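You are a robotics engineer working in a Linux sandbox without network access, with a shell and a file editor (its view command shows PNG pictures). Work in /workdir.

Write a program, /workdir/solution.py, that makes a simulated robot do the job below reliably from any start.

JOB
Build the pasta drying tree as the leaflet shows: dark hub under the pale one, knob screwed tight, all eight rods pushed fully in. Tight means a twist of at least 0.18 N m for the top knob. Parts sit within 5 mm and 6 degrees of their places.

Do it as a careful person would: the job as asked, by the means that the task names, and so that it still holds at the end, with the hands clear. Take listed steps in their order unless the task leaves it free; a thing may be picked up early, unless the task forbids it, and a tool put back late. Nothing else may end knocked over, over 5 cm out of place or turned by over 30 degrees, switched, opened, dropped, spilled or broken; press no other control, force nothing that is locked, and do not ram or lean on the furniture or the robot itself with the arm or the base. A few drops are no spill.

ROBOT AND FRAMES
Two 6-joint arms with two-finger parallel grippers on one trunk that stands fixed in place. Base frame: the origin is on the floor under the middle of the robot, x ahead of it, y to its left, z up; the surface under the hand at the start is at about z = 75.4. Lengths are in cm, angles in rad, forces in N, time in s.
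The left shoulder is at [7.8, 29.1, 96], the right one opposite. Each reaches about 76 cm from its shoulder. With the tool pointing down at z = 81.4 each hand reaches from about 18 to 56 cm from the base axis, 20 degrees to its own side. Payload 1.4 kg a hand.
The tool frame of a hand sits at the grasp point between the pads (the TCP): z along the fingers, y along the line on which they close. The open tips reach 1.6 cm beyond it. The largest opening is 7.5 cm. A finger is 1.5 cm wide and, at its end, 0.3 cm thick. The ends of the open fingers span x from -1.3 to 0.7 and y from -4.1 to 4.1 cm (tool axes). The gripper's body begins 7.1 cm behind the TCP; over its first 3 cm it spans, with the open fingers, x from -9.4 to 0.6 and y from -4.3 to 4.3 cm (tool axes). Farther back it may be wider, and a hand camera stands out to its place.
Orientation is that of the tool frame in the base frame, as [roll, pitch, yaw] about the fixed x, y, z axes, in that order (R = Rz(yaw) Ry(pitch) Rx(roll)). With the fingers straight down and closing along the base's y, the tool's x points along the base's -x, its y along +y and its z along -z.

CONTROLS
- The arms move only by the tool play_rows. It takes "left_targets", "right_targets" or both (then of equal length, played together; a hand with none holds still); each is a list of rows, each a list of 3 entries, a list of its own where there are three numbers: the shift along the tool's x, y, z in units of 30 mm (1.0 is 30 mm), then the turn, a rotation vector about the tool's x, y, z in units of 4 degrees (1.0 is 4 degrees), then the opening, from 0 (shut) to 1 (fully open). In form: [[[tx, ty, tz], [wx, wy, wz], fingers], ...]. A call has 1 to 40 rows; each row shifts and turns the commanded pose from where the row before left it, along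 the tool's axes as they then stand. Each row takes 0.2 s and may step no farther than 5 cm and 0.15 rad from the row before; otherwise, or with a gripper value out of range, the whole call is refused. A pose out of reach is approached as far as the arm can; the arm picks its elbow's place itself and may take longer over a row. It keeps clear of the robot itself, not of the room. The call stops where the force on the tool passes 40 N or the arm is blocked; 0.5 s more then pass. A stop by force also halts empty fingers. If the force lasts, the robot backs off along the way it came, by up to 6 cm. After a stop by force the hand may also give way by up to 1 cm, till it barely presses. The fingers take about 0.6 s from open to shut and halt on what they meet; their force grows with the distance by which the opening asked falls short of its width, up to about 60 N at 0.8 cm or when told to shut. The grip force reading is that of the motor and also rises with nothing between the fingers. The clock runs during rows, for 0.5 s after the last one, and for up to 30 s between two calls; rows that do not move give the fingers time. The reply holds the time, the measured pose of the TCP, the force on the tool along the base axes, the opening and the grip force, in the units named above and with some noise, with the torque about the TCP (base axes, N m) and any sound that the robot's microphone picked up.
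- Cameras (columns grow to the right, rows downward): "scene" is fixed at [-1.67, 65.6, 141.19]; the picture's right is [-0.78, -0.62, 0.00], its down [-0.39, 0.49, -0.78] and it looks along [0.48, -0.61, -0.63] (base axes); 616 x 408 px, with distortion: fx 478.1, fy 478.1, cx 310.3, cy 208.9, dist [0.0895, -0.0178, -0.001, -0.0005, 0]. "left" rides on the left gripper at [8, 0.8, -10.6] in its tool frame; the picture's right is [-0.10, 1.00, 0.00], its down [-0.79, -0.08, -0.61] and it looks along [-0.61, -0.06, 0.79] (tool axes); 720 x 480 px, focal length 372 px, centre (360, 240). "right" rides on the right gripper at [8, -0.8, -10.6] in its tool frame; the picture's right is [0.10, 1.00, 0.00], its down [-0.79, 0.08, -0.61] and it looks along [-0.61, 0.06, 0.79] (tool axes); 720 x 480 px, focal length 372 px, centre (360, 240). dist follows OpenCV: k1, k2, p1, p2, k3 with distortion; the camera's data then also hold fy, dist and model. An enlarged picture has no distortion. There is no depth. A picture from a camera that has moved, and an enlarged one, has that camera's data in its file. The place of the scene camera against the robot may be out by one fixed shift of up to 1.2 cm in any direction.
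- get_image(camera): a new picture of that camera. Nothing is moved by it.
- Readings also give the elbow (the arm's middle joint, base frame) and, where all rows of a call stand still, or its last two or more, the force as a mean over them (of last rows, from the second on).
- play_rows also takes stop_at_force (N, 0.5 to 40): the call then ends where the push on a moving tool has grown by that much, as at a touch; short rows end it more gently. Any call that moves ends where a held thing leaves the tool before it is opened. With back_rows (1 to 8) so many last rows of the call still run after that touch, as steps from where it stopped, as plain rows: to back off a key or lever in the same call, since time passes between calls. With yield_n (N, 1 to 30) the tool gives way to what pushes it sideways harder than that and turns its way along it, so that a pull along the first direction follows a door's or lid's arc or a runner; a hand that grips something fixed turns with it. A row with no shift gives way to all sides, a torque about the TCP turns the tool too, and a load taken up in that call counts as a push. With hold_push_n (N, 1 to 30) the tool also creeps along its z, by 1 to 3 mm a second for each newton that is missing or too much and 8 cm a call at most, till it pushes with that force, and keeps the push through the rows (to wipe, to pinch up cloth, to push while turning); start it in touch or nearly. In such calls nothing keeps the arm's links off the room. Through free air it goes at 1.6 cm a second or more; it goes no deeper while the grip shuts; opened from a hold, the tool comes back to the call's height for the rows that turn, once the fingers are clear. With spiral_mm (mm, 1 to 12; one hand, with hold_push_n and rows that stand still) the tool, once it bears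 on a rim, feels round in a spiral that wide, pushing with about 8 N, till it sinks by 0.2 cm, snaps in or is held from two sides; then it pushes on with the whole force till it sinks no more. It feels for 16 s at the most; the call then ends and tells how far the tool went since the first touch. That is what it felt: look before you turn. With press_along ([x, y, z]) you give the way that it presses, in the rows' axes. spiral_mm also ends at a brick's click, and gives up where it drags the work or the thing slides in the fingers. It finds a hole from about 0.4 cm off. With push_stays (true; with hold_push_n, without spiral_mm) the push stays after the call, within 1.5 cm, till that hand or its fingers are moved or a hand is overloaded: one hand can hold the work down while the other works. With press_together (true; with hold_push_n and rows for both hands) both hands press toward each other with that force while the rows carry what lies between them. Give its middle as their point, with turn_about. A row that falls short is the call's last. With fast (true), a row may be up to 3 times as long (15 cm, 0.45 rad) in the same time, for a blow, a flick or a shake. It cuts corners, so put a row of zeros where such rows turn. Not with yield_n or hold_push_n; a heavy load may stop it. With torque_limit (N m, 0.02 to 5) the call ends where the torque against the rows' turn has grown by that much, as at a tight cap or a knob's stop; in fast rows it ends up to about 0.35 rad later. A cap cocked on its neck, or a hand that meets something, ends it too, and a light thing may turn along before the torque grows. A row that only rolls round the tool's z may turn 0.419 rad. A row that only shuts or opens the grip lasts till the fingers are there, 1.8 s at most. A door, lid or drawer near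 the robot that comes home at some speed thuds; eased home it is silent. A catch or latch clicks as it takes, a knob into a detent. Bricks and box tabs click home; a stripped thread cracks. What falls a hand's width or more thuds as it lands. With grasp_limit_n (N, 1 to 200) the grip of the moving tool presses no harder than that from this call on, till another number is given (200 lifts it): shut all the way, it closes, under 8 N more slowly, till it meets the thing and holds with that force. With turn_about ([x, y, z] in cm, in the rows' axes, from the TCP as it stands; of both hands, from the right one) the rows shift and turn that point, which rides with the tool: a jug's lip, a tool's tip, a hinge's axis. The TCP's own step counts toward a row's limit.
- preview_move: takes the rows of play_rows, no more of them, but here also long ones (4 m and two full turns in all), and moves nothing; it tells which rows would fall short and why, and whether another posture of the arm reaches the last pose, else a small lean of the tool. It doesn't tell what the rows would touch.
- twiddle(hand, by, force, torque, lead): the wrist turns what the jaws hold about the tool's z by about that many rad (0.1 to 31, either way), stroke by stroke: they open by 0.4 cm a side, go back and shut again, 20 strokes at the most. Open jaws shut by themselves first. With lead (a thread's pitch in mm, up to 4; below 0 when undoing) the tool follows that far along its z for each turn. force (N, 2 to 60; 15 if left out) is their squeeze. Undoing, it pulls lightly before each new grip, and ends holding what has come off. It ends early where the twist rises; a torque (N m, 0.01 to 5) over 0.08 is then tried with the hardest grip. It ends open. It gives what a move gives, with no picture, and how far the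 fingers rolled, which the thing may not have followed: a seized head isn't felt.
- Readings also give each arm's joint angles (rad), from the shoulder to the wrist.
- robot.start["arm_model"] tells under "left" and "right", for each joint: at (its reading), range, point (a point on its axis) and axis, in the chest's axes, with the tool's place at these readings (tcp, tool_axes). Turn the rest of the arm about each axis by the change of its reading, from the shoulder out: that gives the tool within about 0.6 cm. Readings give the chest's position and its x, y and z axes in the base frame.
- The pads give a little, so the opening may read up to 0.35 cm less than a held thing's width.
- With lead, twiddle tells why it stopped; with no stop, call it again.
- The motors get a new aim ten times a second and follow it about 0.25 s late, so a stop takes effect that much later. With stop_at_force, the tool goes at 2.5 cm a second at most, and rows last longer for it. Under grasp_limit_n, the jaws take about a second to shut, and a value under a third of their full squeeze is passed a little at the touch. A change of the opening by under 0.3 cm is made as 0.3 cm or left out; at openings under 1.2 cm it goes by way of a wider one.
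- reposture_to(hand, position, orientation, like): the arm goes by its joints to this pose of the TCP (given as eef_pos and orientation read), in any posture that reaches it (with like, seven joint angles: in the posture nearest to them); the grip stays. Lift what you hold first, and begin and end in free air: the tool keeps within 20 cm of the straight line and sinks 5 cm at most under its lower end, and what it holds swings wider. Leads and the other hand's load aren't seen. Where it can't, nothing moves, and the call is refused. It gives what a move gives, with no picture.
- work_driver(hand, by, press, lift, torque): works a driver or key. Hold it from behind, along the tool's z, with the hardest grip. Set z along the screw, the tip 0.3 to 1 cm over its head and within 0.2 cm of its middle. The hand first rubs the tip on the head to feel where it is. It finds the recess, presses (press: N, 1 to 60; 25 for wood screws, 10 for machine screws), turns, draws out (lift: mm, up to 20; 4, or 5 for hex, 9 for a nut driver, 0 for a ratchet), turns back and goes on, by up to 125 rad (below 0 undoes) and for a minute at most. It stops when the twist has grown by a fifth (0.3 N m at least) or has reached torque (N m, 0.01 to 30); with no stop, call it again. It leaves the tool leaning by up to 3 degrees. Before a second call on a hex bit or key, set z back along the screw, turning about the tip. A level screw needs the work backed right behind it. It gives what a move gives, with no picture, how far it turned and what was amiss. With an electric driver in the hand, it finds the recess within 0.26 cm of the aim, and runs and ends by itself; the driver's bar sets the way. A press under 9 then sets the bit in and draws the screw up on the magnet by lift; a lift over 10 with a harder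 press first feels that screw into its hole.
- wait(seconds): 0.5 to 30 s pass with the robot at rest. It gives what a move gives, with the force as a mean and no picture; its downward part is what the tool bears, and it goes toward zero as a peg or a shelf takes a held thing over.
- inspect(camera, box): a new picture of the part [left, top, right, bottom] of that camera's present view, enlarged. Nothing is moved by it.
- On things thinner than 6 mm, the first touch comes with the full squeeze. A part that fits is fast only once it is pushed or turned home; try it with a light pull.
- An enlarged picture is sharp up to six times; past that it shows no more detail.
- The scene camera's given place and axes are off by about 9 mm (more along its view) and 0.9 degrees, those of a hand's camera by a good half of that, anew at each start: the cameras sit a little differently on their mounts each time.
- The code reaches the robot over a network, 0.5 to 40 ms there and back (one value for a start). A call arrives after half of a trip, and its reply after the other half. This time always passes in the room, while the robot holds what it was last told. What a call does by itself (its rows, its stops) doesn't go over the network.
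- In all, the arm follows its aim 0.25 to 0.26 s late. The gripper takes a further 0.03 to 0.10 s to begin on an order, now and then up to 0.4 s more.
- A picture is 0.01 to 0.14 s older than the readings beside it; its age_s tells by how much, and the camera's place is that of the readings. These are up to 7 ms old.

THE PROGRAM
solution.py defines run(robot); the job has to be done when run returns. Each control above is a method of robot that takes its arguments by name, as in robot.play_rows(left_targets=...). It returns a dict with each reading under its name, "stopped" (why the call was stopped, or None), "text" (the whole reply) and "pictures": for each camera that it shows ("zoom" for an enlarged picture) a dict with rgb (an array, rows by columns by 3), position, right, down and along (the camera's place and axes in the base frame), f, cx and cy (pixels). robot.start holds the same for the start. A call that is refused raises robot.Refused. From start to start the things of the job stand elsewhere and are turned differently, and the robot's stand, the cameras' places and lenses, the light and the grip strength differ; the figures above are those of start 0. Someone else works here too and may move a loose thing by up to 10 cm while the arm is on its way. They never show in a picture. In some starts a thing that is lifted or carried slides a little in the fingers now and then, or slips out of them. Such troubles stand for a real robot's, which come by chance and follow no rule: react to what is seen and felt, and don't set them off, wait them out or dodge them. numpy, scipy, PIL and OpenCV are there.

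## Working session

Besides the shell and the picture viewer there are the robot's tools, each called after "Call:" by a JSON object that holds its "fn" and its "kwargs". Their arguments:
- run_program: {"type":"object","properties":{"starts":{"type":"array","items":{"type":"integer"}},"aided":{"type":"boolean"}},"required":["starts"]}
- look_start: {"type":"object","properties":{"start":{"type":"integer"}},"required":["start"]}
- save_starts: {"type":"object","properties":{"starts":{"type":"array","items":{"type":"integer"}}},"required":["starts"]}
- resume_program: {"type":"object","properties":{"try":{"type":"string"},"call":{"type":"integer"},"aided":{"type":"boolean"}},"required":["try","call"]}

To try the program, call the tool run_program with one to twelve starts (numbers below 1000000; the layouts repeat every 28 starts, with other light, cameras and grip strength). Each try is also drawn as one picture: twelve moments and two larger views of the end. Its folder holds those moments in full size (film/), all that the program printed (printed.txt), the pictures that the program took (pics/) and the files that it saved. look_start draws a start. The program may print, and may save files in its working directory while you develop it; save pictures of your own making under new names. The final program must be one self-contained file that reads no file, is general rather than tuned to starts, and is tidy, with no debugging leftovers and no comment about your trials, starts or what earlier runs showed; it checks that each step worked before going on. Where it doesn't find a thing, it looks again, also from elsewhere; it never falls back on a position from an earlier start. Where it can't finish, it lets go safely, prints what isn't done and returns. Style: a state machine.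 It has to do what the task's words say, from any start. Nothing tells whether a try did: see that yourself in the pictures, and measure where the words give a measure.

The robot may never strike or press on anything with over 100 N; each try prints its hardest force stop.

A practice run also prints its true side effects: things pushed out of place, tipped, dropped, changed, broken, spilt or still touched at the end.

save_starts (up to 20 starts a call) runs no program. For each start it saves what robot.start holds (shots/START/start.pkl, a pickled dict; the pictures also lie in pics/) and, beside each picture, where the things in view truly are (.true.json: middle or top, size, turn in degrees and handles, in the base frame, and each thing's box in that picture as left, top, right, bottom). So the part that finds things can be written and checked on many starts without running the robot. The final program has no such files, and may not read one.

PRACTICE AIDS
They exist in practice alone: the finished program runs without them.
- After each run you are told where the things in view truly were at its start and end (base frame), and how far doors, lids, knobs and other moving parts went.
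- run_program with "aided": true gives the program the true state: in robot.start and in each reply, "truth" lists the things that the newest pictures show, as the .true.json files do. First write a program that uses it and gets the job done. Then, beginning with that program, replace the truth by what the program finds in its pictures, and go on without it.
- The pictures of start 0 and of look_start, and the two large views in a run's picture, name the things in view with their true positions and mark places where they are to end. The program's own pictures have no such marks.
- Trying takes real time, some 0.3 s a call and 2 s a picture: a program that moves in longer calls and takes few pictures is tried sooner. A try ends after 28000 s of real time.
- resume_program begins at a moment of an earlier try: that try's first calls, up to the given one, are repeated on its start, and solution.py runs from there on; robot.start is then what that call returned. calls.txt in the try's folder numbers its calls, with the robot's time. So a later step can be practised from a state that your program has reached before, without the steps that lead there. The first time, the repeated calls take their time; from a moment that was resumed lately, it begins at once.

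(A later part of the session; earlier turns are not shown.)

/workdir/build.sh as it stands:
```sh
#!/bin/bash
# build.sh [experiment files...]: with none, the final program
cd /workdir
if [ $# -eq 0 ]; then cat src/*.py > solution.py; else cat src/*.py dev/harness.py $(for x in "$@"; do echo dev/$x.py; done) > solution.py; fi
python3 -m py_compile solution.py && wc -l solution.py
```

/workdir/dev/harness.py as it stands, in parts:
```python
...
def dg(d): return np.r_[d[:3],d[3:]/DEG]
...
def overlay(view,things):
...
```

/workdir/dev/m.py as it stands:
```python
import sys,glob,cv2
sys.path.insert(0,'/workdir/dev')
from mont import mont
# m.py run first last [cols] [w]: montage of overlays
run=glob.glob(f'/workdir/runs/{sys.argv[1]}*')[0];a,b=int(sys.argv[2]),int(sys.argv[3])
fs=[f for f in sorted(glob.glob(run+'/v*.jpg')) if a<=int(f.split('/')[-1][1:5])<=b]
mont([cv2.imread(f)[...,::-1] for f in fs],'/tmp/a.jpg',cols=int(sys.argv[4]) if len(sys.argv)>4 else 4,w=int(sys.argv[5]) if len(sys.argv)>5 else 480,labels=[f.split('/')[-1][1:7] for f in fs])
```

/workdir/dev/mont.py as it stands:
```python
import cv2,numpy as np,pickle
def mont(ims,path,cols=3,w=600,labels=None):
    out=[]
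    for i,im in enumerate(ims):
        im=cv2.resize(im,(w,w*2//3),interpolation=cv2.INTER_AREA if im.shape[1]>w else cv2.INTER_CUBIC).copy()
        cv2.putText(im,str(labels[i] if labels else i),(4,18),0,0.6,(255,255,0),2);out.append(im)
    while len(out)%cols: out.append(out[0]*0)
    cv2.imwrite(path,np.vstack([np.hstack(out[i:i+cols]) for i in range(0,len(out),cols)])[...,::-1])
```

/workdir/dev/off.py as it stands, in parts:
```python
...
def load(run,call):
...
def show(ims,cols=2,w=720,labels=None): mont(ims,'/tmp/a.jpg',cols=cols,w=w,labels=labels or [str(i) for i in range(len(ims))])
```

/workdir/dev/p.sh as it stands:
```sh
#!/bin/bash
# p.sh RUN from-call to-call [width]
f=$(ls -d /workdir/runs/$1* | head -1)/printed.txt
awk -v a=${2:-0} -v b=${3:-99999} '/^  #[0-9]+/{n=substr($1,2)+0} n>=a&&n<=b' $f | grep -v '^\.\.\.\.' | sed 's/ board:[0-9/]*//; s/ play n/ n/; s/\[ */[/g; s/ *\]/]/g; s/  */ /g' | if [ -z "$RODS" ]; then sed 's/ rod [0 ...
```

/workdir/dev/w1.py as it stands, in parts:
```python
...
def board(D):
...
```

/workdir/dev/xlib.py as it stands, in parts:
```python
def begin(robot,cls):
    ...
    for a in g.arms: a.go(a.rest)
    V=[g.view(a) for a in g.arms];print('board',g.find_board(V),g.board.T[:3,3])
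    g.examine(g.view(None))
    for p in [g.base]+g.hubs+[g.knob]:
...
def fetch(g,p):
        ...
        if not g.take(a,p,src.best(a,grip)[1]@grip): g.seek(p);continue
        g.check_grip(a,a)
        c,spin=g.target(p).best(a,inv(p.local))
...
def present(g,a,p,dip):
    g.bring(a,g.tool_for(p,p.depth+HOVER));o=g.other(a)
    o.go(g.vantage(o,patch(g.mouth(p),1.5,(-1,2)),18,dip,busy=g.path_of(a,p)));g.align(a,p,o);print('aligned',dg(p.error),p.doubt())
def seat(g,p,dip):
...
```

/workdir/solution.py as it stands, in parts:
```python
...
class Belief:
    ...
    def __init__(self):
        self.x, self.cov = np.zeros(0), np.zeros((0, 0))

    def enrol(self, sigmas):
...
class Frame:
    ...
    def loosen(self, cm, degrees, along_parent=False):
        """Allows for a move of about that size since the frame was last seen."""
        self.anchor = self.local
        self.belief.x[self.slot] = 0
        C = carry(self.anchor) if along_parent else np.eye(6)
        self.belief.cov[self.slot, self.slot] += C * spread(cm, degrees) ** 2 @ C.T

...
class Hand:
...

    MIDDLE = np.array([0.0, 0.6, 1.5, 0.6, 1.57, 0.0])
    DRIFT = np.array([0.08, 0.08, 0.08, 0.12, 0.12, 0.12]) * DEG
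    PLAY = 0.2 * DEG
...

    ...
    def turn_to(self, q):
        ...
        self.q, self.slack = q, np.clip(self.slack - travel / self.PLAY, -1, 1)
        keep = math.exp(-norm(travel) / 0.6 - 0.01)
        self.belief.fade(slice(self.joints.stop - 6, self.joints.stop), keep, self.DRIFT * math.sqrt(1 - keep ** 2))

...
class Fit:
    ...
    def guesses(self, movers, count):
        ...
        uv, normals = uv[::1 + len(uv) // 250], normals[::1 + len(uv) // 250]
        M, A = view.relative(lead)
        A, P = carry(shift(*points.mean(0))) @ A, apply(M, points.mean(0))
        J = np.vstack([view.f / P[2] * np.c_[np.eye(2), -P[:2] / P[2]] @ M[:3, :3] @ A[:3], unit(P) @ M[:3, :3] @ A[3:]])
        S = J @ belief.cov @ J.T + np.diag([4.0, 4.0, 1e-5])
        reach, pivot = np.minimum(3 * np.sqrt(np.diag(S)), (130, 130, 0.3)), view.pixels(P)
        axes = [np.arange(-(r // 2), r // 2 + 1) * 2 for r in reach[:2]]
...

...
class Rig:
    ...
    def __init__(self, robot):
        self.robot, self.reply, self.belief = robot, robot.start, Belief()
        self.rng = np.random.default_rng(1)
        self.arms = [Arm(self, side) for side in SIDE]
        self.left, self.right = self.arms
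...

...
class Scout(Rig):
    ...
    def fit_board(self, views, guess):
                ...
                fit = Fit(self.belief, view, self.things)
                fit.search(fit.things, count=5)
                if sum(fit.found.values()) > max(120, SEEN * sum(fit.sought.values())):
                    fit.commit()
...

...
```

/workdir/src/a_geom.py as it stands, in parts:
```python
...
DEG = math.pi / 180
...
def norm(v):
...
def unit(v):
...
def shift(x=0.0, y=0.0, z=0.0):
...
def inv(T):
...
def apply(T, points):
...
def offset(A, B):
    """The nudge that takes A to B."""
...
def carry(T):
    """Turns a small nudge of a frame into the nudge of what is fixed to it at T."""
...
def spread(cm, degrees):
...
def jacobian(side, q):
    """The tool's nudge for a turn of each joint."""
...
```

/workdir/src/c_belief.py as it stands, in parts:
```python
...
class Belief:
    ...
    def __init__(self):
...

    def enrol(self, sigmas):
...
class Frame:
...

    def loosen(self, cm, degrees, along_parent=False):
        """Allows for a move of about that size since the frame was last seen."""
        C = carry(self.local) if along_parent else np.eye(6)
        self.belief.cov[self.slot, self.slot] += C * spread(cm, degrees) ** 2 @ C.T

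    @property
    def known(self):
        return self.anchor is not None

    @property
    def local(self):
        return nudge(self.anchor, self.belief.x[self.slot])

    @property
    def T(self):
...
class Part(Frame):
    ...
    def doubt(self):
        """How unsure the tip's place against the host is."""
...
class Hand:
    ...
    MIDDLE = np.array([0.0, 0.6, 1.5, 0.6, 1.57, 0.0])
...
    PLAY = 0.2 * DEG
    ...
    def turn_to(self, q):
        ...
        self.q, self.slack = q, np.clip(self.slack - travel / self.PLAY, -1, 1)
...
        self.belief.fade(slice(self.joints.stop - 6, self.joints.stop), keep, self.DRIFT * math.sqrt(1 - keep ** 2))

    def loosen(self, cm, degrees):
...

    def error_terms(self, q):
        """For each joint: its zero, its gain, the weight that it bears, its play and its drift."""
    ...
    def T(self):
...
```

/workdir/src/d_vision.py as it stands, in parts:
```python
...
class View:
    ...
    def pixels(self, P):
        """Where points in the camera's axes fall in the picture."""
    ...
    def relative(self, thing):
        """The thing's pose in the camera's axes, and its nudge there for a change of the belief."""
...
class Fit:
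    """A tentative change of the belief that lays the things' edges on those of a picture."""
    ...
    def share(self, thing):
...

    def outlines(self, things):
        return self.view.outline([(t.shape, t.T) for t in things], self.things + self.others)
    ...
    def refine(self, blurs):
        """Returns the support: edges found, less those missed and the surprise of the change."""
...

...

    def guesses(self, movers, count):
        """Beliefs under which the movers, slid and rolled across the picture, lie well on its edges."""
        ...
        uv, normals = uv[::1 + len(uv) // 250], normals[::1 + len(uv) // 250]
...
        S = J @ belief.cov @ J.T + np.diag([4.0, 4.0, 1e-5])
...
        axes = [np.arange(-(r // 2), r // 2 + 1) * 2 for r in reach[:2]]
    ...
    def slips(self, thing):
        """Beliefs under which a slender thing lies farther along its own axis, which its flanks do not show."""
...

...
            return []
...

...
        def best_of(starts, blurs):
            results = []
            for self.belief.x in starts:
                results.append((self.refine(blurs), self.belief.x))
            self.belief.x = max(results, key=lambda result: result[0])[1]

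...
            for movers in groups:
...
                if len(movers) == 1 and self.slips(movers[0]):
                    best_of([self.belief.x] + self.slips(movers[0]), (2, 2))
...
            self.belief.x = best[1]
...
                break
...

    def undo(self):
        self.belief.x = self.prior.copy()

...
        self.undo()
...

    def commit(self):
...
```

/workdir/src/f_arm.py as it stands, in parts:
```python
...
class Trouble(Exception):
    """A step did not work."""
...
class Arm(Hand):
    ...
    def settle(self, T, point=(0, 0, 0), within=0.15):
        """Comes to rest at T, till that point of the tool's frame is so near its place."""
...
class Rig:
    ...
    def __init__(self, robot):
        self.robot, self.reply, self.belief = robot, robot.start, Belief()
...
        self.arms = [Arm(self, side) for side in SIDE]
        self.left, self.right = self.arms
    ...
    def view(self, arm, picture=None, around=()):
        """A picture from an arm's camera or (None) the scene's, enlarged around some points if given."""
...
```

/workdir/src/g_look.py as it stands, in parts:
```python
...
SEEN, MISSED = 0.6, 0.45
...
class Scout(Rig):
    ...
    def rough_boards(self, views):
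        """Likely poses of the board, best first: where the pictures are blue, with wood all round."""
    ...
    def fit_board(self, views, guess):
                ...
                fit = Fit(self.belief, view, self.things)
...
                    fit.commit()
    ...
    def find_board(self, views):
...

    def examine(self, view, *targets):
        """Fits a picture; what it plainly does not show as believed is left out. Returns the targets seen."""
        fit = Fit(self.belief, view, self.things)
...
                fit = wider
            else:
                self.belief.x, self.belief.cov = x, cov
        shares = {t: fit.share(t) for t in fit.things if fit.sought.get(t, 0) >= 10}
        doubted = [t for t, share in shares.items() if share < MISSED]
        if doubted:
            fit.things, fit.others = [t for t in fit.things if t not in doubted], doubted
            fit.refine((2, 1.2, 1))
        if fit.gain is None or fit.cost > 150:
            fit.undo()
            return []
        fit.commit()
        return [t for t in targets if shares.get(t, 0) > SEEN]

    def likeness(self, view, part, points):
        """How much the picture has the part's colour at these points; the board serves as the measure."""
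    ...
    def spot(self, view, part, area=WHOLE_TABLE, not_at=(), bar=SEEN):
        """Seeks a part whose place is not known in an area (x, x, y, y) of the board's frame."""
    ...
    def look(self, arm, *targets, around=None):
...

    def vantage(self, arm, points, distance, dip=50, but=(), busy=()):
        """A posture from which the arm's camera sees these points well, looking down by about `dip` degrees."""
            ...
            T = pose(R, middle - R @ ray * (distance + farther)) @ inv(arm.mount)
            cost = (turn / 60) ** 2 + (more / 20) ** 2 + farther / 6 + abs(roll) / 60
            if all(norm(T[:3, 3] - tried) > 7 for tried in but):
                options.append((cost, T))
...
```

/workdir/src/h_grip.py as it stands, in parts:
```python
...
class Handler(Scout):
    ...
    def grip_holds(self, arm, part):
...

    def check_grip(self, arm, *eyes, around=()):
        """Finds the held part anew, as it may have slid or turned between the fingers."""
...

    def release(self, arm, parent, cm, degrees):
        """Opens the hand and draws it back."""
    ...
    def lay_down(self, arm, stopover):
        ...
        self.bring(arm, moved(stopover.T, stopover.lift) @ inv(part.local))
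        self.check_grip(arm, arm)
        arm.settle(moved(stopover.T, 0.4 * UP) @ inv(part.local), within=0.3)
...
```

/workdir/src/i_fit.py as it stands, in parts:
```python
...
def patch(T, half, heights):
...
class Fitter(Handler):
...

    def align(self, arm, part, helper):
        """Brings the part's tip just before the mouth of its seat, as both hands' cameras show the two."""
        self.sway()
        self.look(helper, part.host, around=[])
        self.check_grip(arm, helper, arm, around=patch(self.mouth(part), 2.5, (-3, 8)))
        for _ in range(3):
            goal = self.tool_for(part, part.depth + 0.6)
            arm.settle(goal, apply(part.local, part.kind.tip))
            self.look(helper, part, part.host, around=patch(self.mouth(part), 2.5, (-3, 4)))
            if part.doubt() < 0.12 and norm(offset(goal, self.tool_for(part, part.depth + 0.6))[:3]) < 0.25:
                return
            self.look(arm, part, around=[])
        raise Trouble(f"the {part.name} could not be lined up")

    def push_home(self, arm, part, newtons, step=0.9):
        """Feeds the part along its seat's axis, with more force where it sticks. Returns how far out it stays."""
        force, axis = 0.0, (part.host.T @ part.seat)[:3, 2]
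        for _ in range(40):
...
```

View /tmp/a.jpg

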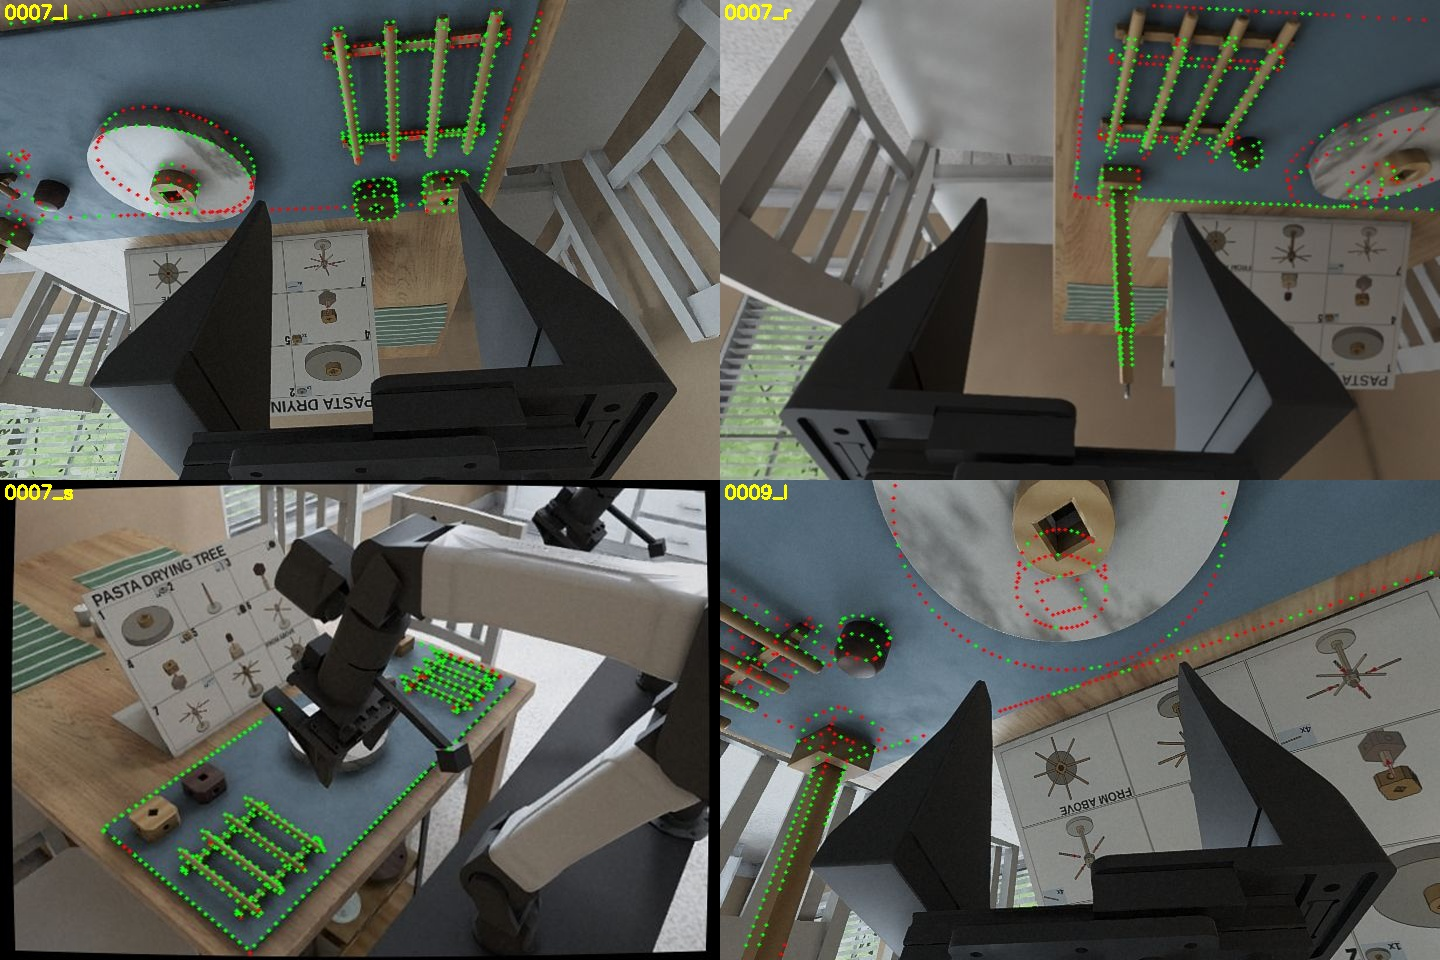

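```bash
cd /workdir
python3 - <<'E'
p='src/d_vision.py';s=open(p).read()
a=s.index('    def search(self, *groups');b=s.index('    def undo(self)')
s=s[:a]+'''    def shakes(self, movers, count):
        """Beliefs drawn at random under which the movers keep their place in the picture."""
        belief, points = self.belief, [apply(t.T, o[0]) for t, o in zip(movers, self.outlines(movers))]
        lead = max(zip(movers, points), key=lambda pair: len(pair[1]))[0]
        if sum(map(len, points)) < 6:
            return []
        J, _ = self.drift(lead, apply(inv(lead.T), np.vstack(points).mean(0)))
        values, vectors = np.linalg.eigh(belief.cov)
        draws = belief.rng.normal(size=(count, len(values))) * np.sqrt(values.clip(0)) @ vectors.T
        undo = np.linalg.solve(J @ belief.cov @ J.T + np.diag([25.0, 25.0, 1e-4]), J @ belief.cov)
        return list(belief.x + draws - draws @ J.T @ undo)

    def search(self, *groups, count=3, rounds=0):
        """Refines from the best first guesses for each group of things in turn, and anew while much is missed."""
        def best_of(starts, blurs):
            results = []
            for self.belief.x in starts:
                results.append((self.refine(blurs), self.belief.x))
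            self.belief.x = max(results, key=lambda result: result[0])[1]

        best = (-np.inf, None)
        for k in range(1 + rounds):
            for movers in groups:
                best_of([self.belief.x] + self.guesses(movers, count) + self.shakes(movers, 5 * (k > 0)), (6, 3.5, 2))
                if len(movers) == 1 and self.slips(movers[0]):
                    best_of([self.belief.x] + self.slips(movers[0]), (2, 2))
            best = max(best, (self.refine((2, 1.2, 1)), self.belief.x), key=lambda result: result[0])
            self.belief.x = best[1]
            if self.clean:
                break
        return self.refine((1,))

'''+s[b:]
s=s.replace('''        M, A = view.relative(lead)
        A, P = carry(shift(*points.mean(0))) @ A, apply(M, points.mean(0))
        J = np.vstack([view.f / P[2] * np.c_[np.eye(2), -P[:2] / P[2]] @ M[:3, :3] @ A[:3], unit(P) @ M[:3, :3] @ A[3:]])
''','''        J, pivot = self.drift(lead, points.mean(0))
''').replace("reach, pivot = np.minimum(3 * np.sqrt(np.diag(S)), (130, 130, 0.3)), view.pixels(P)","reach = np.minimum(3 * np.sqrt(np.diag(S)), (130, 130, 0.3))")
s=s.replace('''    def guesses(self''','''    def drift(self, thing, point):
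        """How a point of a thing slides and rolls in the picture with the belief, and where it is there."""
        M, A = self.view.relative(thing)
        A, P, R = carry(shift(*point)) @ A, apply(M, point), M[:3, :3]
        slide = self.view.f / P[2] * np.c_[np.eye(2), -P[:2] / P[2]] @ R @ A[:3]
        return np.vstack([slide, unit(P) @ R @ A[3:]]), self.view.pixels(P)

    def guesses(self''')
s=s.replace('''    def outlines(self, things):''','''    @property
    def overall(self):
        return sum(self.found.values()) / max(sum(self.sought.values()), 1)

    @property
    def clean(self):
        return self.overall > 0.8 and all(self.share(t) > 0.7 for t, count in self.sought.items() if count > 25)

    def outlines(self, things):''')
open(p,'w').write(s)
p='src/c_belief.py';s=open(p).read()
s=s.replace("        self.x, self.cov = np.zeros(0), np.zeros((0, 0))\n","        self.x, self.cov, self.rng = np.zeros(0), np.zeros((0, 0)), np.random.default_rng(1)\n")
s=s.replace("DRIFT = np.array([0.08, 0.08, 0.08, 0.12, 0.12, 0.12]) * DEG","DRIFT = np.array([0.2, 0.25, 0.3, 0.35, 0.35, 0.35]) * DEG")
s=s.replace("keep = math.exp(-norm(travel) / 0.6 - 0.01)","keep = math.exp(-norm(travel) / 3 - (norm(travel) / 0.8) ** 2 - 0.001)")
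s=s.replace('''    def error_terms(self, q):''','''    def loosen(self, cm, degrees):
        """Allows for a passing error of the hand's pose of about that size."""
        J, slot = jacobian(self.side, self.q), slice(self.joints.stop - 6, self.joints.stop)
        back = np.linalg.solve(J.T @ (J / spread(cm, degrees)[:, None] ** 2) + np.eye(6) / (2 * DEG) ** 2, np.eye(6))
        self.belief.cov[slot, slot] += back

    def error_terms(self, q):''')
open(p,'w').write(s)
p='src/f_arm.py';s=open(p).read()
s=s.replace("        self.rng = np.random.default_rng(1)\n","        self.rng = self.belief.rng\n")
open(p,'w').write(s)
p='src/g_look.py';s=open(p).read()
s=s.replace("fit.search(fit.things, count=5)\n                if sum(fit.found.values()) > max(120, SEEN * sum(fit.sought.values())):","fit.search(fit.things, count=5, rounds=3 * bool(fitted))\n                if sum(fit.found.values()) > 120 and fit.overall > 0.75:")
a=s.index('    def examine');b=s.index('    def likeness')
s=s[:a]+'''    def examine(self, view, *targets):
        """Fits a picture; what it plainly does not show as believed is left out. Returns the targets seen."""
        fit = Fit(self.belief, view, self.things)
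        groups = [[t] for t in targets if t in fit.things]
        support = fit.search(*groups or [fit.things])
        if fit.sought and not fit.clean:
            x, cov, wider = self.belief.x, self.belief.cov.copy(), fit.anew()
            view.frame.loosen(0.5, 0.6)
            if wider.search(fit.things, *groups, rounds=1) > support + 3 + 0.04 * sum(fit.sought.values()):
                fit = wider
            else:
                self.belief.x, self.belief.cov = x, cov
        shares = {t: fit.share(t) for t in fit.things if fit.sought.get(t, 0) >= 10}
        doubted = [t for t, share in shares.items() if share < MISSED]
        if doubted:
            fit.things, fit.others = [t for t in fit.things if t not in doubted], doubted
            fit.refine((2, 1.2, 1))
        if fit.gain is None or fit.cost > 150:
            fit.undo()
            return []
        fit.commit()
        return [t for t in targets if shares.get(t, 0) > SEEN]

'''+s[b:]
open(p,'w').write(s)
p='src/d_vision.py';s=open(p).read()
s=s.replace('''    def undo(self):
        self.belief.x = self.prior.copy()
''','''    def undo(self):
        self.belief.x = self.prior.copy()

    def anew(self):
        self.undo()
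        return Fit(self.belief, self.view, self.things)
''')
open(p,'w').write(s)
p='src/c_belief.py';s=open(p).read()
s=s.replace('''        self.anchor = self.local
        self.belief.x[self.slot] = 0
        C = carry(self.anchor) if along_parent''','''        C = carry(self.local) if along_parent''')
open(p,'w').write(s)
E
cat > dev/t6.py <<'E'
from off import *
for run in sys.argv[1:]:
    g,v0=load(run,5);g,v1=load(run,6);x,cov=g.belief.x.copy(),g.belief.cov.copy();g,vs=load(run,7);V=[vs,v0,v1];tr={t['name']:t for t in g.truth};g,_=load(run,5)
    t=time.time();print(run,[T[:2,3] for T in g.rough_boards(V)[:6]]);print(g.find_board(V),g.board.T[:3,3],tr.get('blue work board',{}).get('centre'),time.time()-t)
    for v in V:
        f=Fit(g.belief,v,g.things);f.refine((1,));f.undo();print('   ',f.overall.round(2),f.share(g.board).round(2),end='')
    print()
    for p in [g.base]+g.hubs+[g.knob]:
        t=time.time();print('  ',p.name,any(g.spot(v,p,bar=.5) for v in (V[1:] if p is not g.knob else V[:0:-1])),p.known and dg(offset(np.eye(4),p.local)),round(time.time()-t,1))
E
python3 dev/t6.py 014_start0 014_start18 014_start24
```

```text
014_start0 [array([48.,  8.]), array([49.,  8.]), array([47.,  9.]), array([47.,  8.]), array([50.,  8.]), array([49.,  9.])]
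True [47.32  8.34 76.52] [47.0, 8.0, 77.5] 1.955552101135254
    0.88 0.85    0.91 0.89    0.9 0.88
   base True [ 1.15 -0.03 -0.   -0.    0.   15.  ] 1.7
   dark hub True [10.13 23.05  1.29 -0.44  0.31  0.17] 0.8
   pale hub True [ 9.75 32.38  1.33  0.78  6.94 -1.57] 1.2
   knob True [  2.41 -17.58   1.75 -23.26 100.44  17.67] 0.5
014_start18 [array([40.,  3.]), array([40.,  3.]), array([41.,  3.]), array([40.,  3.]), array([41.,  3.]), array([40., 19.])]
True [41.52  3.26 76.68] [42.0, 3.0, 77.5] 1.8301031589508057
    0.88 0.9    0.92 0.87    0.91 0.91
   base True [ 1.07 -0.07 -0.   -0.01 -0.01 41.7 ] 1.6
   dark hub True [10.18 22.95  1.25 -0.44  0.8  89.51] 0.7
   pale hub True [10.01 32.49  1.41  0.16  0.12 -0.34] 1.2
   knob True [  7.29 -25.24   1.35  -5.69   1.68   0.02] 0.6
014_start24 [array([55.,  4.]), array([55.,  4.]), array([55.,  5.]), array([ 54., -15.]), array([54.,  4.]), array([55., 13.])]
True [56.61  2.9  76.6 ] None 1.8677351474761963
    0.84 0.83    0.81 0.79    0.91 0.9
   base True [ 1.63  0.31  0.   -0.    0.01 74.79] 1.8
   dark hub True [10.62 23.13  1.15 -0.4   2.49 89.71] 0.8
   pale hub True [10.34 32.49  1.2  -0.66  2.55 -1.08] 1.3
   knob True [-11.41 -39.49   0.11  27.63  88.02 -27.22] 0.7
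```

```bash
cd /workdir; cat > dev/t7.py <<'E'
from off import *
run=sys.argv[1];ims=[];labels=[]
for arg in sys.argv[2:]:
    c,*names=arg.split(':');g,v=load(run,int(c));ts=[p for n in names for p in g.parts if p.name.startswith(n) or p.name==n.replace('r','rod ')]
    t=time.time();examine(g,v,*ts);os.remove(glob.glob('v0*.jpg')[0]);print('    ',round(time.time()-t,1),'s');ims.append(overlay(v,g.things));labels.append(c)
show(ims,cols=min(3,len(ims)),w=600,labels=labels)
E
cd /tmp; python3 /workdir/dev/t7.py 014_start18 73:post 75:dark 96:dark 107:post 108:pale 111:pale:post | cut -c1-250
```

```text
  #73 look right f372 hand[-0.02 -0.88  0.13  0.06  0.37  0.56] post:38/42 dark hub:49/62 | post[-0.42  0.39  0.02  0.65  0.04  0.04]
     0.8 s
  #75 look left f372 hand[-0.04  0.03  0.04 -0.11 -0.15  0.03] post:21/33 dark hub:104/178 | dark hub(NO)[-0.04 -0.01  0.03 -0.18  0.71 -0.12]
     0.6 s
  #96 look right f1385 hand[-0.2  -0.76  0.34 -0.06  0.13  0.48] post:40/61 dark hub:176/202 | dark hub[-0.86  0.09  0.01  0.08 -0.5  -0.37]
     0.9 s
  #107 look right f372 hand[-0.11 -0.41  0.07  0.35  0.27  0.23] post:35/40 dark hub:25/30 pale hub:69/94 | post[-0.38  0.11 -0.07  0.35 -0.81  0.51]
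     0.7 s
  #108 look right f716 hand[-0.14 -0.16 -0.02  0.07 -0.05  0.13] post:50/58 pale hub:140/168 | pale hub[-0.13  0.05 -0.15  0.28 -0.18 -0.09]
     0.8 s
  #111 look right f971 hand[-0.08 -0.13  0.18 -0.03 -0.03  0.09] post:55/66 pale hub:206/242 | pale hub[-0.28 -0.   -0.09  0.04  0.08 -0.11] post[-0.07 -0.2  -0.04 -0.04 -0.16  0.22]
     0.4 s
```

```bash
cd /workdir; python3 - <<'E'
p='src/i_fit.py';s=open(p).read()
a=s.index('    def align(self');b=s.index('    def push_home')
s=s[:a]+'''    def align(self, arm, part, helper):
        """Brings the part's tip just before the mouth of its seat, as both hands' cameras show the two."""
        self.sway()
        self.check_grip(arm, part.host)
        self.look(helper, part.host, part, around=patch(self.mouth(part), 3, (-7, 7)))
        for _ in range(4):
            goal = self.tool_for(part, part.depth + 0.6)
            arm.settle(goal, apply(part.local, part.kind.tip))
            self.look(arm, part, part.host, around=[])
            seen = self.look(helper, part, part.host, around=patch(self.mouth(part), 2.5, (-4, 4)))
            miss = offset(goal, self.tool_for(part, part.depth + 0.6))
            print('   miss', dg(miss), part.doubt())
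            if len(seen) == 2 and part.doubt() < 0.25 and norm(miss[:3]) < 0.25:
                return
        raise Trouble(f"the {part.name} could not be lined up")

'''+s[b:]
open(p,'w').write(s)
p='src/h_grip.py';s=open(p).read()
a=s.index('    def check_grip');b=s.index('    def release')
s=s[:a]+'''    def check_grip(self, arm, *others):
        """Finds the held part anew, as it may have slid or turned between the fingers."""
        part = arm.held
        part.loosen((0.9, 0.03, 0.9), (0.5, 5.0, 0.5), along_parent=True)
        if not self.grip_holds(arm, part) or part not in self.look(arm, part, *others, around=[]):
            raise Trouble(f"the {part.name} is not seen in the hand")

'''+s[b:]
s=s.replace("self.check_grip(arm, arm)","self.check_grip(arm)")
open(p,'w').write(s)
p='src/g_look.py';s=open(p).read()
s=s.replace("dip=50, but=(), busy=()):","dip=50, but=(), busy=(), across=np.zeros(3)):")
s=s.replace("farther / 6 + abs(roll) / 60\n","farther / 6 + abs(roll) / 60 + 4 * (R @ ray @ across) ** 2\n")
open(p,'w').write(s)
p='dev/xlib.py';s=open(p).read()
s=s.replace("g.check_grip(a,a)","g.check_grip(a)")
s=s.replace("V=[g.view(a) for a in g.arms];print('board',g.find_board(V),g.board.T[:3,3])\n    g.examine(g.view(None))\n","V=[g.view(a) for a in g.arms];print('board',g.find_board([g.view(None)]+V),g.board.T[:3,3])\n")
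s=s.replace("busy=g.path_of(a,p)))","busy=g.path_of(a,p),across=unit(g.mouth(p)[:3,3]-(a.T@a.mount)[:3,3])))")
open(p,'w').write(s)
E
cat dev/xlib.py | head -12; ./build.sh xlib x3
```

```text
def begin(robot,cls):
    g=cls(robot)
    for a in g.arms: a.relax()
    for a in g.arms: a.go(a.rest)
    V=[g.view(a) for a in g.arms];print('board',g.find_board([g.view(None)]+V),g.board.T[:3,3])
    for p in [g.base]+g.hubs+[g.knob]:
        any(g.spot(v,p,bar=.5) for v in (V if p is not g.knob else V[::-1]));print(p.name,p.known and p.local[:3,3])
    g.post.assign(g.base,shift(z=1.2),3.5);g.hubs[0].assign(g.post,shift(z=22.9),7.0);g.hubs[1].assign(g.post,pose(rz(45*DEG),(0,0,25.7)),4.2);g.knob.assign(g.post,shift(z=28.7),1.4)
    return g
def fetch(g,p):
    for i in range(6):
        if not p.known: g.seek(p)
1768 solution.py
```

Call:
{"fn": "run_program", "kwargs": {"starts": [0,18,24,26], "aided": true}}

```text
start 0: the program ran to its end; ended at 236 s after 135 calls; force stops 0; side effects: none; picture: runs/015_start0/film.png
truly, at the start (base frame, cm): square post middle [57.0, -24.0, 90.8], turned -90.0 degrees; dark hub middle [57.0, 31.0, 78.0], turned -90.0 degrees; drying rod middle [41.0, 29.5, 78.1], turned 0.0 degrees; drying rod middle [41.0, 33.7, 78.1], turned 0.0 degrees; drying rod middle [41.0, 37.9, 78.1], turned 0.0 degrees; drying rod middle [41.0, 42.1, 78.1], turned 0.0 degrees; pale hub middle [57.0, 40.5, 78.0], turned -90.0 degrees; drying rod middle [41.0, -13.5, 78.1], turned 0.0 degrees; drying rod middle [41.0, -17.7, 78.1], turned 0.0 degrees; drying rod middle [41.0, -21.9, 78.1], turned 0.0 degrees; drying rod middle [41.0, -26.1, 78.1], turned 0.0 degrees; top knob middle [49.5, -9.5, 78.2], turned -70.0 degrees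; marble base middle [48.0, 8.0, 78.9], turned -90.0 degrees; blue work board middle [47.0, 8.0, 77.5], turned -90.0 degrees
truly, at the end (base frame, cm): square post middle [48.0, 8.0, 92.0], turned -90.0 degrees; dark hub middle [48.0, 8.0, 100.7], turned -90.0 degrees; drying rod middle [41.0, 29.5, 78.1], turned 0.0 degrees; drying rod middle [41.0, 33.7, 78.1], turned 0.0 degrees; drying rod middle [41.0, 37.9, 78.1], turned 0.0 degrees; drying rod middle [41.0, 42.1, 78.1], turned 0.0 degrees; pale hub middle [56.5, 33.3, 78.0], turned -90.0 degrees; drying rod middle [41.0, -13.5, 78.1], turned 0.0 degrees; drying rod middle [41.0, -17.7, 78.1], turned 0.0 degrees; drying rod middle [41.0, -21.9, 78.1], turned 0.0 degrees; drying rod middle [41.0, -26.1, 78.1], turned 0.0 degrees; top knob middle [49.5, -9.5, 78.2], turned -70.0 degrees; marble base middle [48.0, 8.0, 78.9], turned -90.0 degrees; blue work board middle [47.0, 8.0, 77.5], turned -90.0 degrees
here to be seen")
<run_path>.Trouble: the pale hub is nowhere to be seen
.............................................................................................................................................................................................................................................................................................................................................................................................................................................................................................................................................................................................................................................................................................................................................................................................................................................................................................................................................................................................................................................................................................................................................................................................................................................................................................................................................................................................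...................................................................................................................................................................................................................................................................................................................................................................................................................................................................................................................................................................................................................................................................................................................................................................................................................................................................................................................................................................................................................................................................................................
wall 450 cpu 58 calls 135

start 18: the program ran to its end; ended at 190 s after 115 calls; force stops 0; side effects: none; picture: runs/015_start18/film.png
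truly, at the start (base frame, cm): square post middle [52.0, -29.0, 90.8], turned -90.0 degrees; dark hub middle [52.0, 26.0, 78.0], turned -90.0 degrees; drying rod middle [36.0, 24.5, 78.1], turned 0.0 degrees; drying rod middle [36.0, 28.7, 78.1], turned 0.0 degrees; drying rod middle [36.0, 32.9, 78.1], turned 0.0 degrees; drying rod middle [36.0, 37.1, 78.1], turned 0.0 degrees; pale hub middle [52.0, 35.5, 78.0], turned -90.0 degrees; drying rod middle [36.0, -18.5, 78.1], turned 0.0 degrees; drying rod middle [36.0, -22.7, 78.1], turned 0.0 degrees; drying rod middle [36.0, -26.9, 78.1], turned 0.0 degrees; drying rod middle [36.0, -31.1, 78.1], turned 0.0 degrees; top knob middle [49.4, -22.2, 78.2], turned -14.0 degrees; marble base middle [43.0, 3.0, 78.9], turned -90.0 degrees; blue work board middle [42.0, 3.0, 77.5], turned -90.0 degrees
truly, at the end (base frame, cm): square post middle [43.0, 3.0, 92.0], turned -90.0 degrees; dark hub middle [43.0, 3.0, 100.7], turned 0.0 degrees; drying rod middle [36.0, 24.5, 78.1], turned 0.0 degrees; drying rod middle [36.0, 28.7, 78.1], turned 0.0 degrees; drying rod middle [36.0, 32.9, 78.1], turned 0.0 degrees; drying rod middle [36.0, 37.1, 78.1], turned 0.0 degrees; pale hub middle [43.0, 3.0, 103.5], turned -136.0 degrees; drying rod middle [36.0, -18.5, 78.1], turned 0.0 degrees; drying rod middle [36.0, -22.7, 78.1], turned 0.0 degrees; drying rod middle [36.0, -26.9, 78.1], turned 0.0 degrees; drying rod middle [36.0, -31.1, 78.1], turned 0.0 degrees; top knob middle [50.1, -14.1, 78.2], turned -13.0 degrees; marble base middle [43.0, 3.0, 78.9], turned -90.0 degrees; blue work board middle [42.0, 3.0, 77.5], turned -90.0 degrees; pasta tree leaflet middle [72.5, 3.0, 88.7], turned -90.0 degrees
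       ^^^^^^^^^^^
TypeError: cannot unpack non-iterable NoneType object
.......................................................................................................................................................................................................................................................................................................................................................................................................................................................................................................................................................................................................................................................................................................................................................................................................................................................................................................................................................................................................................................................................................................................................................................................................................................................................................................................................................................................................................................................................................................................................................................................................................................................................................................................................................................................................................................................................................................................................................................................................................................................................................................................................................................................................................................................................................................................................................................................................................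.........................................................................
wall 420 cpu 25 calls 115

start 24: the program ran to its end; ended at 136 s after 68 calls; force stops 0; side effects: none; picture: runs/015_start24/film.png
truly, at the start (base frame, cm): square post middle [67.0, -29.0, 90.8], turned -90.0 degrees; dark hub middle [67.0, 26.0, 78.0], turned -90.0 degrees; drying rod middle [51.0, 24.5, 78.1], turned 0.0 degrees; drying rod middle [51.0, 28.7, 78.1], turned 0.0 degrees; drying rod middle [51.0, 32.9, 78.1], turned 0.0 degrees; drying rod middle [51.0, 37.1, 78.1], turned 0.0 degrees; pale hub middle [67.0, 35.5, 78.0], turned -90.0 degrees; drying rod middle [51.0, -18.5, 78.1], turned 0.0 degrees; drying rod middle [51.0, -22.7, 78.1], turned 0.0 degrees; drying rod middle [51.0, -26.9, 78.1], turned 0.0 degrees; drying rod middle [51.0, -31.1, 78.1], turned 0.0 degrees; top knob middle [44.7, -36.5, 77.6], turned 131.0 degrees
truly, at the end (base frame, cm): square post middle [58.0, 3.0, 92.0], turned -90.0 degrees; dark hub middle [48.7, 11.8, 78.0], turned 153.0 degrees; drying rod middle [51.0, 24.5, 78.1], turned 0.0 degrees; drying rod middle [51.0, 28.7, 78.1], turned 0.0 degrees; drying rod middle [51.0, 32.9, 78.1], turned 0.0 degrees; drying rod middle [51.0, 37.1, 78.1], turned 0.0 degrees; pale hub middle [67.0, 35.5, 78.0], turned -90.0 degrees; drying rod middle [51.0, -18.5, 78.1], turned 0.0 degrees; drying rod middle [51.0, -22.7, 78.1], turned 0.0 degrees; drying rod middle [51.0, -26.9, 78.1], turned 0.0 degrees; drying rod middle [51.0, -31.1, 78.1], turned 0.0 degrees; top knob middle [44.7, -36.5, 77.6], turned 131.0 degrees; marble base middle [58.0, 3.0, 78.9], turned -90.0 degrees; blue work board middle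 [57.0, 3.0, 77.5], turned -90.0 degrees; pasta tree leaflet middle [87.5, 3.0, 88.7], turned -90.0 degrees
 the held thing left the tool; the commanded pose is now the measured one
..........................................................................................................................................................................................................................................................................................................................................................................................................................................................................................................................................................................................................................................................................................................................................................................................................................................................................................................................................................................................................................................................................................................................................................................................................................................................................................................................................................................................................................................................................................................................................................................................................................................................................................................................................................................................................................................................................................................................................................................................................................................................................................................................................................................................................................................................................................................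......................................................................................................................................................................................
wall 281 cpu 24 calls 68

start 26: the program ran to its end; ended at 75 s after 41 calls; force stops 0; side effects: none; picture: runs/015_start26/film.png
truly, at the start (base frame, cm): square post middle [47.0, -29.0, 90.8], turned -90.0 degrees; dark hub middle [47.0, 26.0, 78.0], turned -90.0 degrees; drying rod middle [31.0, 24.5, 78.1], turned 0.0 degrees; drying rod middle [31.0, 28.7, 78.1], turned 0.0 degrees; drying rod middle [31.0, 32.9, 78.1], turned 0.0 degrees; drying rod middle [31.0, 37.1, 78.1], turned 0.0 degrees; pale hub middle [47.0, 35.5, 78.0], turned -90.0 degrees; drying rod middle [31.0, -18.5, 78.1], turned 0.0 degrees; drying rod middle [31.0, -22.7, 78.1], turned 0.0 degrees; drying rod middle [31.0, -26.9, 78.1], turned 0.0 degrees; drying rod middle [31.0, -31.1, 78.1], turned 0.0 degrees; top knob middle [25.8, -36.5, 77.6], turned -113.0 degrees; marble base middle [38.0, 3.0, 78.9], turned -90.0 degrees; blue work board middle [37.0, 3.0, 77.5], turned -90.0 degrees
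truly, at the end (base frame, cm): square post middle [38.0, 3.0, 92.0], turned 0.0 degrees; dark hub middle [47.0, 26.0, 78.0], turned -90.0 degrees; drying rod middle [31.0, 24.5, 78.1], turned 0.0 degrees; drying rod middle [31.0, 28.7, 78.1], turned 0.0 degrees; drying rod middle [31.0, 32.9, 78.1], turned 0.0 degrees; drying rod middle [31.0, 37.1, 78.1], turned 0.0 degrees; pale hub middle [47.0, 35.5, 78.0], turned -90.0 degrees; drying rod middle [31.0, -18.5, 78.1], turned 0.0 degrees; drying rod middle [31.0, -22.7, 78.1], turned 0.0 degrees; drying rod middle [31.0, -26.9, 78.1], turned 0.0 degrees; drying rod middle [31.0, -31.1, 78.1], turned 0.0 degrees; top knob middle [25.8, -36.5, 77.6], turned -113.0 degrees; marble base middle [38.0, 3.0, 78.9], turned -90.0 degrees; blue work board middle [37.0, 3.0, 77.5], turned -90.0 degrees; pasta tree leaflet middle [67.5, 3.0, 88.7], turned -90.0 degrees
        ^^^^^^^^^^^
TypeError: cannot unpack non-iterable NoneType object
......................................................................................................................................................................................................................................................................................................................................................................................................................................................................................................................................................................................................................................................................................................................................................................................................................................................................................................................................................................................................................................................................................................................................................................................................................................................................................................................................................................................................................................................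..........................................................................................................................................................................................................................................................................................................................................................................................................................................................................................................................................................................................................................................................................................................................................................................................................................................................................................................................................................................................................................................
wall 164 cpu 18 calls 41
```

```bash
cd /workdir; dev/p.sh 015_start0 76 200 170 | grep -v ' [LR] n' | head -70; python3 dev/m.py 015_start0 82 135 5 380
```

```text
 #78 look left f372 hand[-0.03 -0.21 0.03 0.17 -0.01 -0.18] pale hub:35/105 | pale hub(NO)[-0.05 0.23 0. 0.27 0. 0.05]
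 #79 look left f372 hand[0. 0. 0. -0.03 0. -0.01] | 
 #79 look left f372 hand[-0. 0. 0. -0.01 -0.01 -0.01] pale hub:117/131 | pale hub[0.34 0.42 0.17 0.17 -1.11 3.2]
 #81 look left f372 hand[-0.03 -0.04 -0.03 0.05 -0.14 -0.2] base:28/29 pale hub:46/56 | 
 #83 look right f372 hand[-0.01 0.01 0. -0.02 -0.01 -0.01] post:34/40 dark hub:23/30 | 
 #84 look scene f478 hand[-0.03 -0.13 -0.01 -0.08 0.03 -0.06] base:46/53 post:10/16 | 
 #84 look scene f478 hand[0.01 -0.07 -0.02 -0.04 0. -0.02] base:46/53 post:10/16 pale hub:28/37 | pale hub[0.04 -0.06 0.01 0.87 0.01 0.02]
 #86 look left f372 hand[0.09 -0.08 -0.03 0.05 0.06 0.05] pale hub:42/118 | 
 #89 look left f372 hand[0.09 0.04 0.08 -0.09 0.21 -0.02] | 
 #89 look left f372 hand[-0.01 -0.01 0.04 -0.01 -0.01 0.01] pale hub:51/93 | pale hub(NO)[-0.16 0.52 0. 0.03 0.13 -9.77]
 #91 look left f372 hand[-0.03 -0.13 -0.01 0.11 -0.01 -0.01] pale hub:49/89 | 
 #94 look left f372 hand[-0.01 0.03 -0.03 -0.05 -0.02 -0.15] base:16/17 | 
 #94 look left f372 hand[0. -0.01 -0.01 -0.01 0. -0.] base:16/17 pale hub:41/66 | pale hub(NO)[0.03 -0.01 -0.05 0.01 0.28 0.07]
 #96 look left f372 hand[0.4 -0.49 0.17 0.76 0.66 -0.57] base:15/18 pale hub:47/103 knob:5/6 | 
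 #99 look left f372 hand[0. -0.08 0.03 0.4 -0.01 0.06] | 
 #101 look left f372 hand[-0.04 0.08 -0.01 -0.02 -0.02 -0.08] base:102/117 post:40/43 | 
 #101 look left f372 hand[0. 0.01 -0. 0.02 0.01 0.01] base:103/117 post:40/43 pale hub:45/66 | pale hub[0.17 -0.03 -0.01 0.1 0.12 1.68]
 #103 look left f372 hand[-0.01 -0.05 -0.04 0.04 0. 0.03] base:51/60 pale hub:46/82 | 
 #106 look left f372 hand[-0.12 0.04 0. -0.05 -0.23 -0.02] base:12/12 | 
 #106 look left f372 hand[-0. -0.01 0.03 -0.01 -0. 0.01] base:11/11 pale hub:27/53 | pale hub(NO)[-0.03 -0.03 0.05 -1.58 0.14 -0.05]
 #108 look left f372 hand[0.03 -0.1 -0.06 0.17 -0.01 0.02] base:45/49 pale hub:17/58 | 
 #111 look left f372 hand[-0.05 0.1 0.04 -0.27 -0.09 -0.02] base:139/148 post:27/29 dark hub:11/15 knob:18/23 | 
 #113 look left f372 hand[0.37 0.11 -0.07 -0.08 0.14 -0.2] base:86/91 post:115/120 knob:18/22 | 
 #113 look left f372 hand[0.02 -0.01 -0.02 -0.03 -0.02 -0.01] base:53/58 post:106/111 pale hub:30/59 knob:19/22 | pale hub(NO)[0.33 0.05 0.1 -2.6 0.07 -3.63]
 #115 look left f372 hand[-0.03 0.02 0.05 -0.04 -0.03 0.18] base:86/93 post:122/127 dark hub:25/26 pale hub:20/80 knob:21/25 | 
 #118 look left f372 hand[-0.1 0.01 0.08 -0.15 0.06 0.45] base:63/67 post:48/56 knob:3/6 | 
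 #118 look left f372 hand[-0. -0.01 0.01 -0.02 -0.01 0.01] base:63/67 post:49/57 pale hub:25/42 knob:3/5 | pale hub(NO)[-0.11 0.66 0.02 -7.8 3.69 -1.74]
 #120 look left f372 hand[-0.04 0.15 0.04 -0.14 0.12 0.31] base:45/52 pale hub:37/110 | 
 #123 look right f372 hand[0.1 0.13 -0.19 0.19 -0.26 -0.2] | 
 #123 look right f372 hand[0.01 0.02 0.01 0.05 -0.05 -0.01] pale hub:19/34 | pale hub(NO)[0.06 -0.05 0.03 0.23 -0.01 0.18]
 #125 look right f372 hand[-0.14 -0.11 0. 0.2 -0.09 0.03] pale hub:13/78 knob:21/31 | 
 #128 look right f372 hand[-0.22 -0.05 0.1 0.22 -0.28 0.25] base:69/93 post:57/59 knob:23/30 | 
 #128 look right f372 hand[-0. -0.01 0.01 -0.01 0. -0.] base:69/93 post:57/59 pale hub:40/65 knob:23/30 | pale hub(NO)[0. 0.29 0. 0.42 0.02 -3.3]
 #130 look right f372 hand[0.01 0.07 -0.03 0.05 -0.06 -0.18] base:82/101 post:37/40 pale hub:16/90 knob:10/13 | 
 #133 look right f372 hand[-0.02 0.05 -0.15 -0.03 -0.07 0.09] base:10/14 knob:13/17 | 
 #135 look right f372 hand[-0.11 0.03 0.03 -0.22 -0.26 0.09] base:16/26 knob:21/26 | 
Traceback (most recent call last):
 File "solution.py", line 1731, in run
 try: experiment(Tap(robot))
 ~~~~~~~~~~^^^^^^^^^^^^
 File "solution.py", line 1765, in experiment
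 for h in g.hubs: seat(g,h,0);snapshot(g,h.name[0])
 ~~~~^^^^^^^
 File "solution.py", line 1759, in seat
 a=fetch(g,p);present(g,a,p,dip);h=g.push_home(a,p,4.5);print('pushed',dg(p.error));assert h<.3
 File "solution.py", line 1750, in fetch
 if not g.take(a,p,src.best(a,grip)[1]@grip): g.seek(p);continue
 ~~~~~~^^^
 File "solution.py", line 1413, in seek
 raise Trouble(f"the {part.name} is nowhere to be seen")
<run_path>.Trouble: the pale hub is nowhere to be seen
wall 450 cpu 58 calls 135
```

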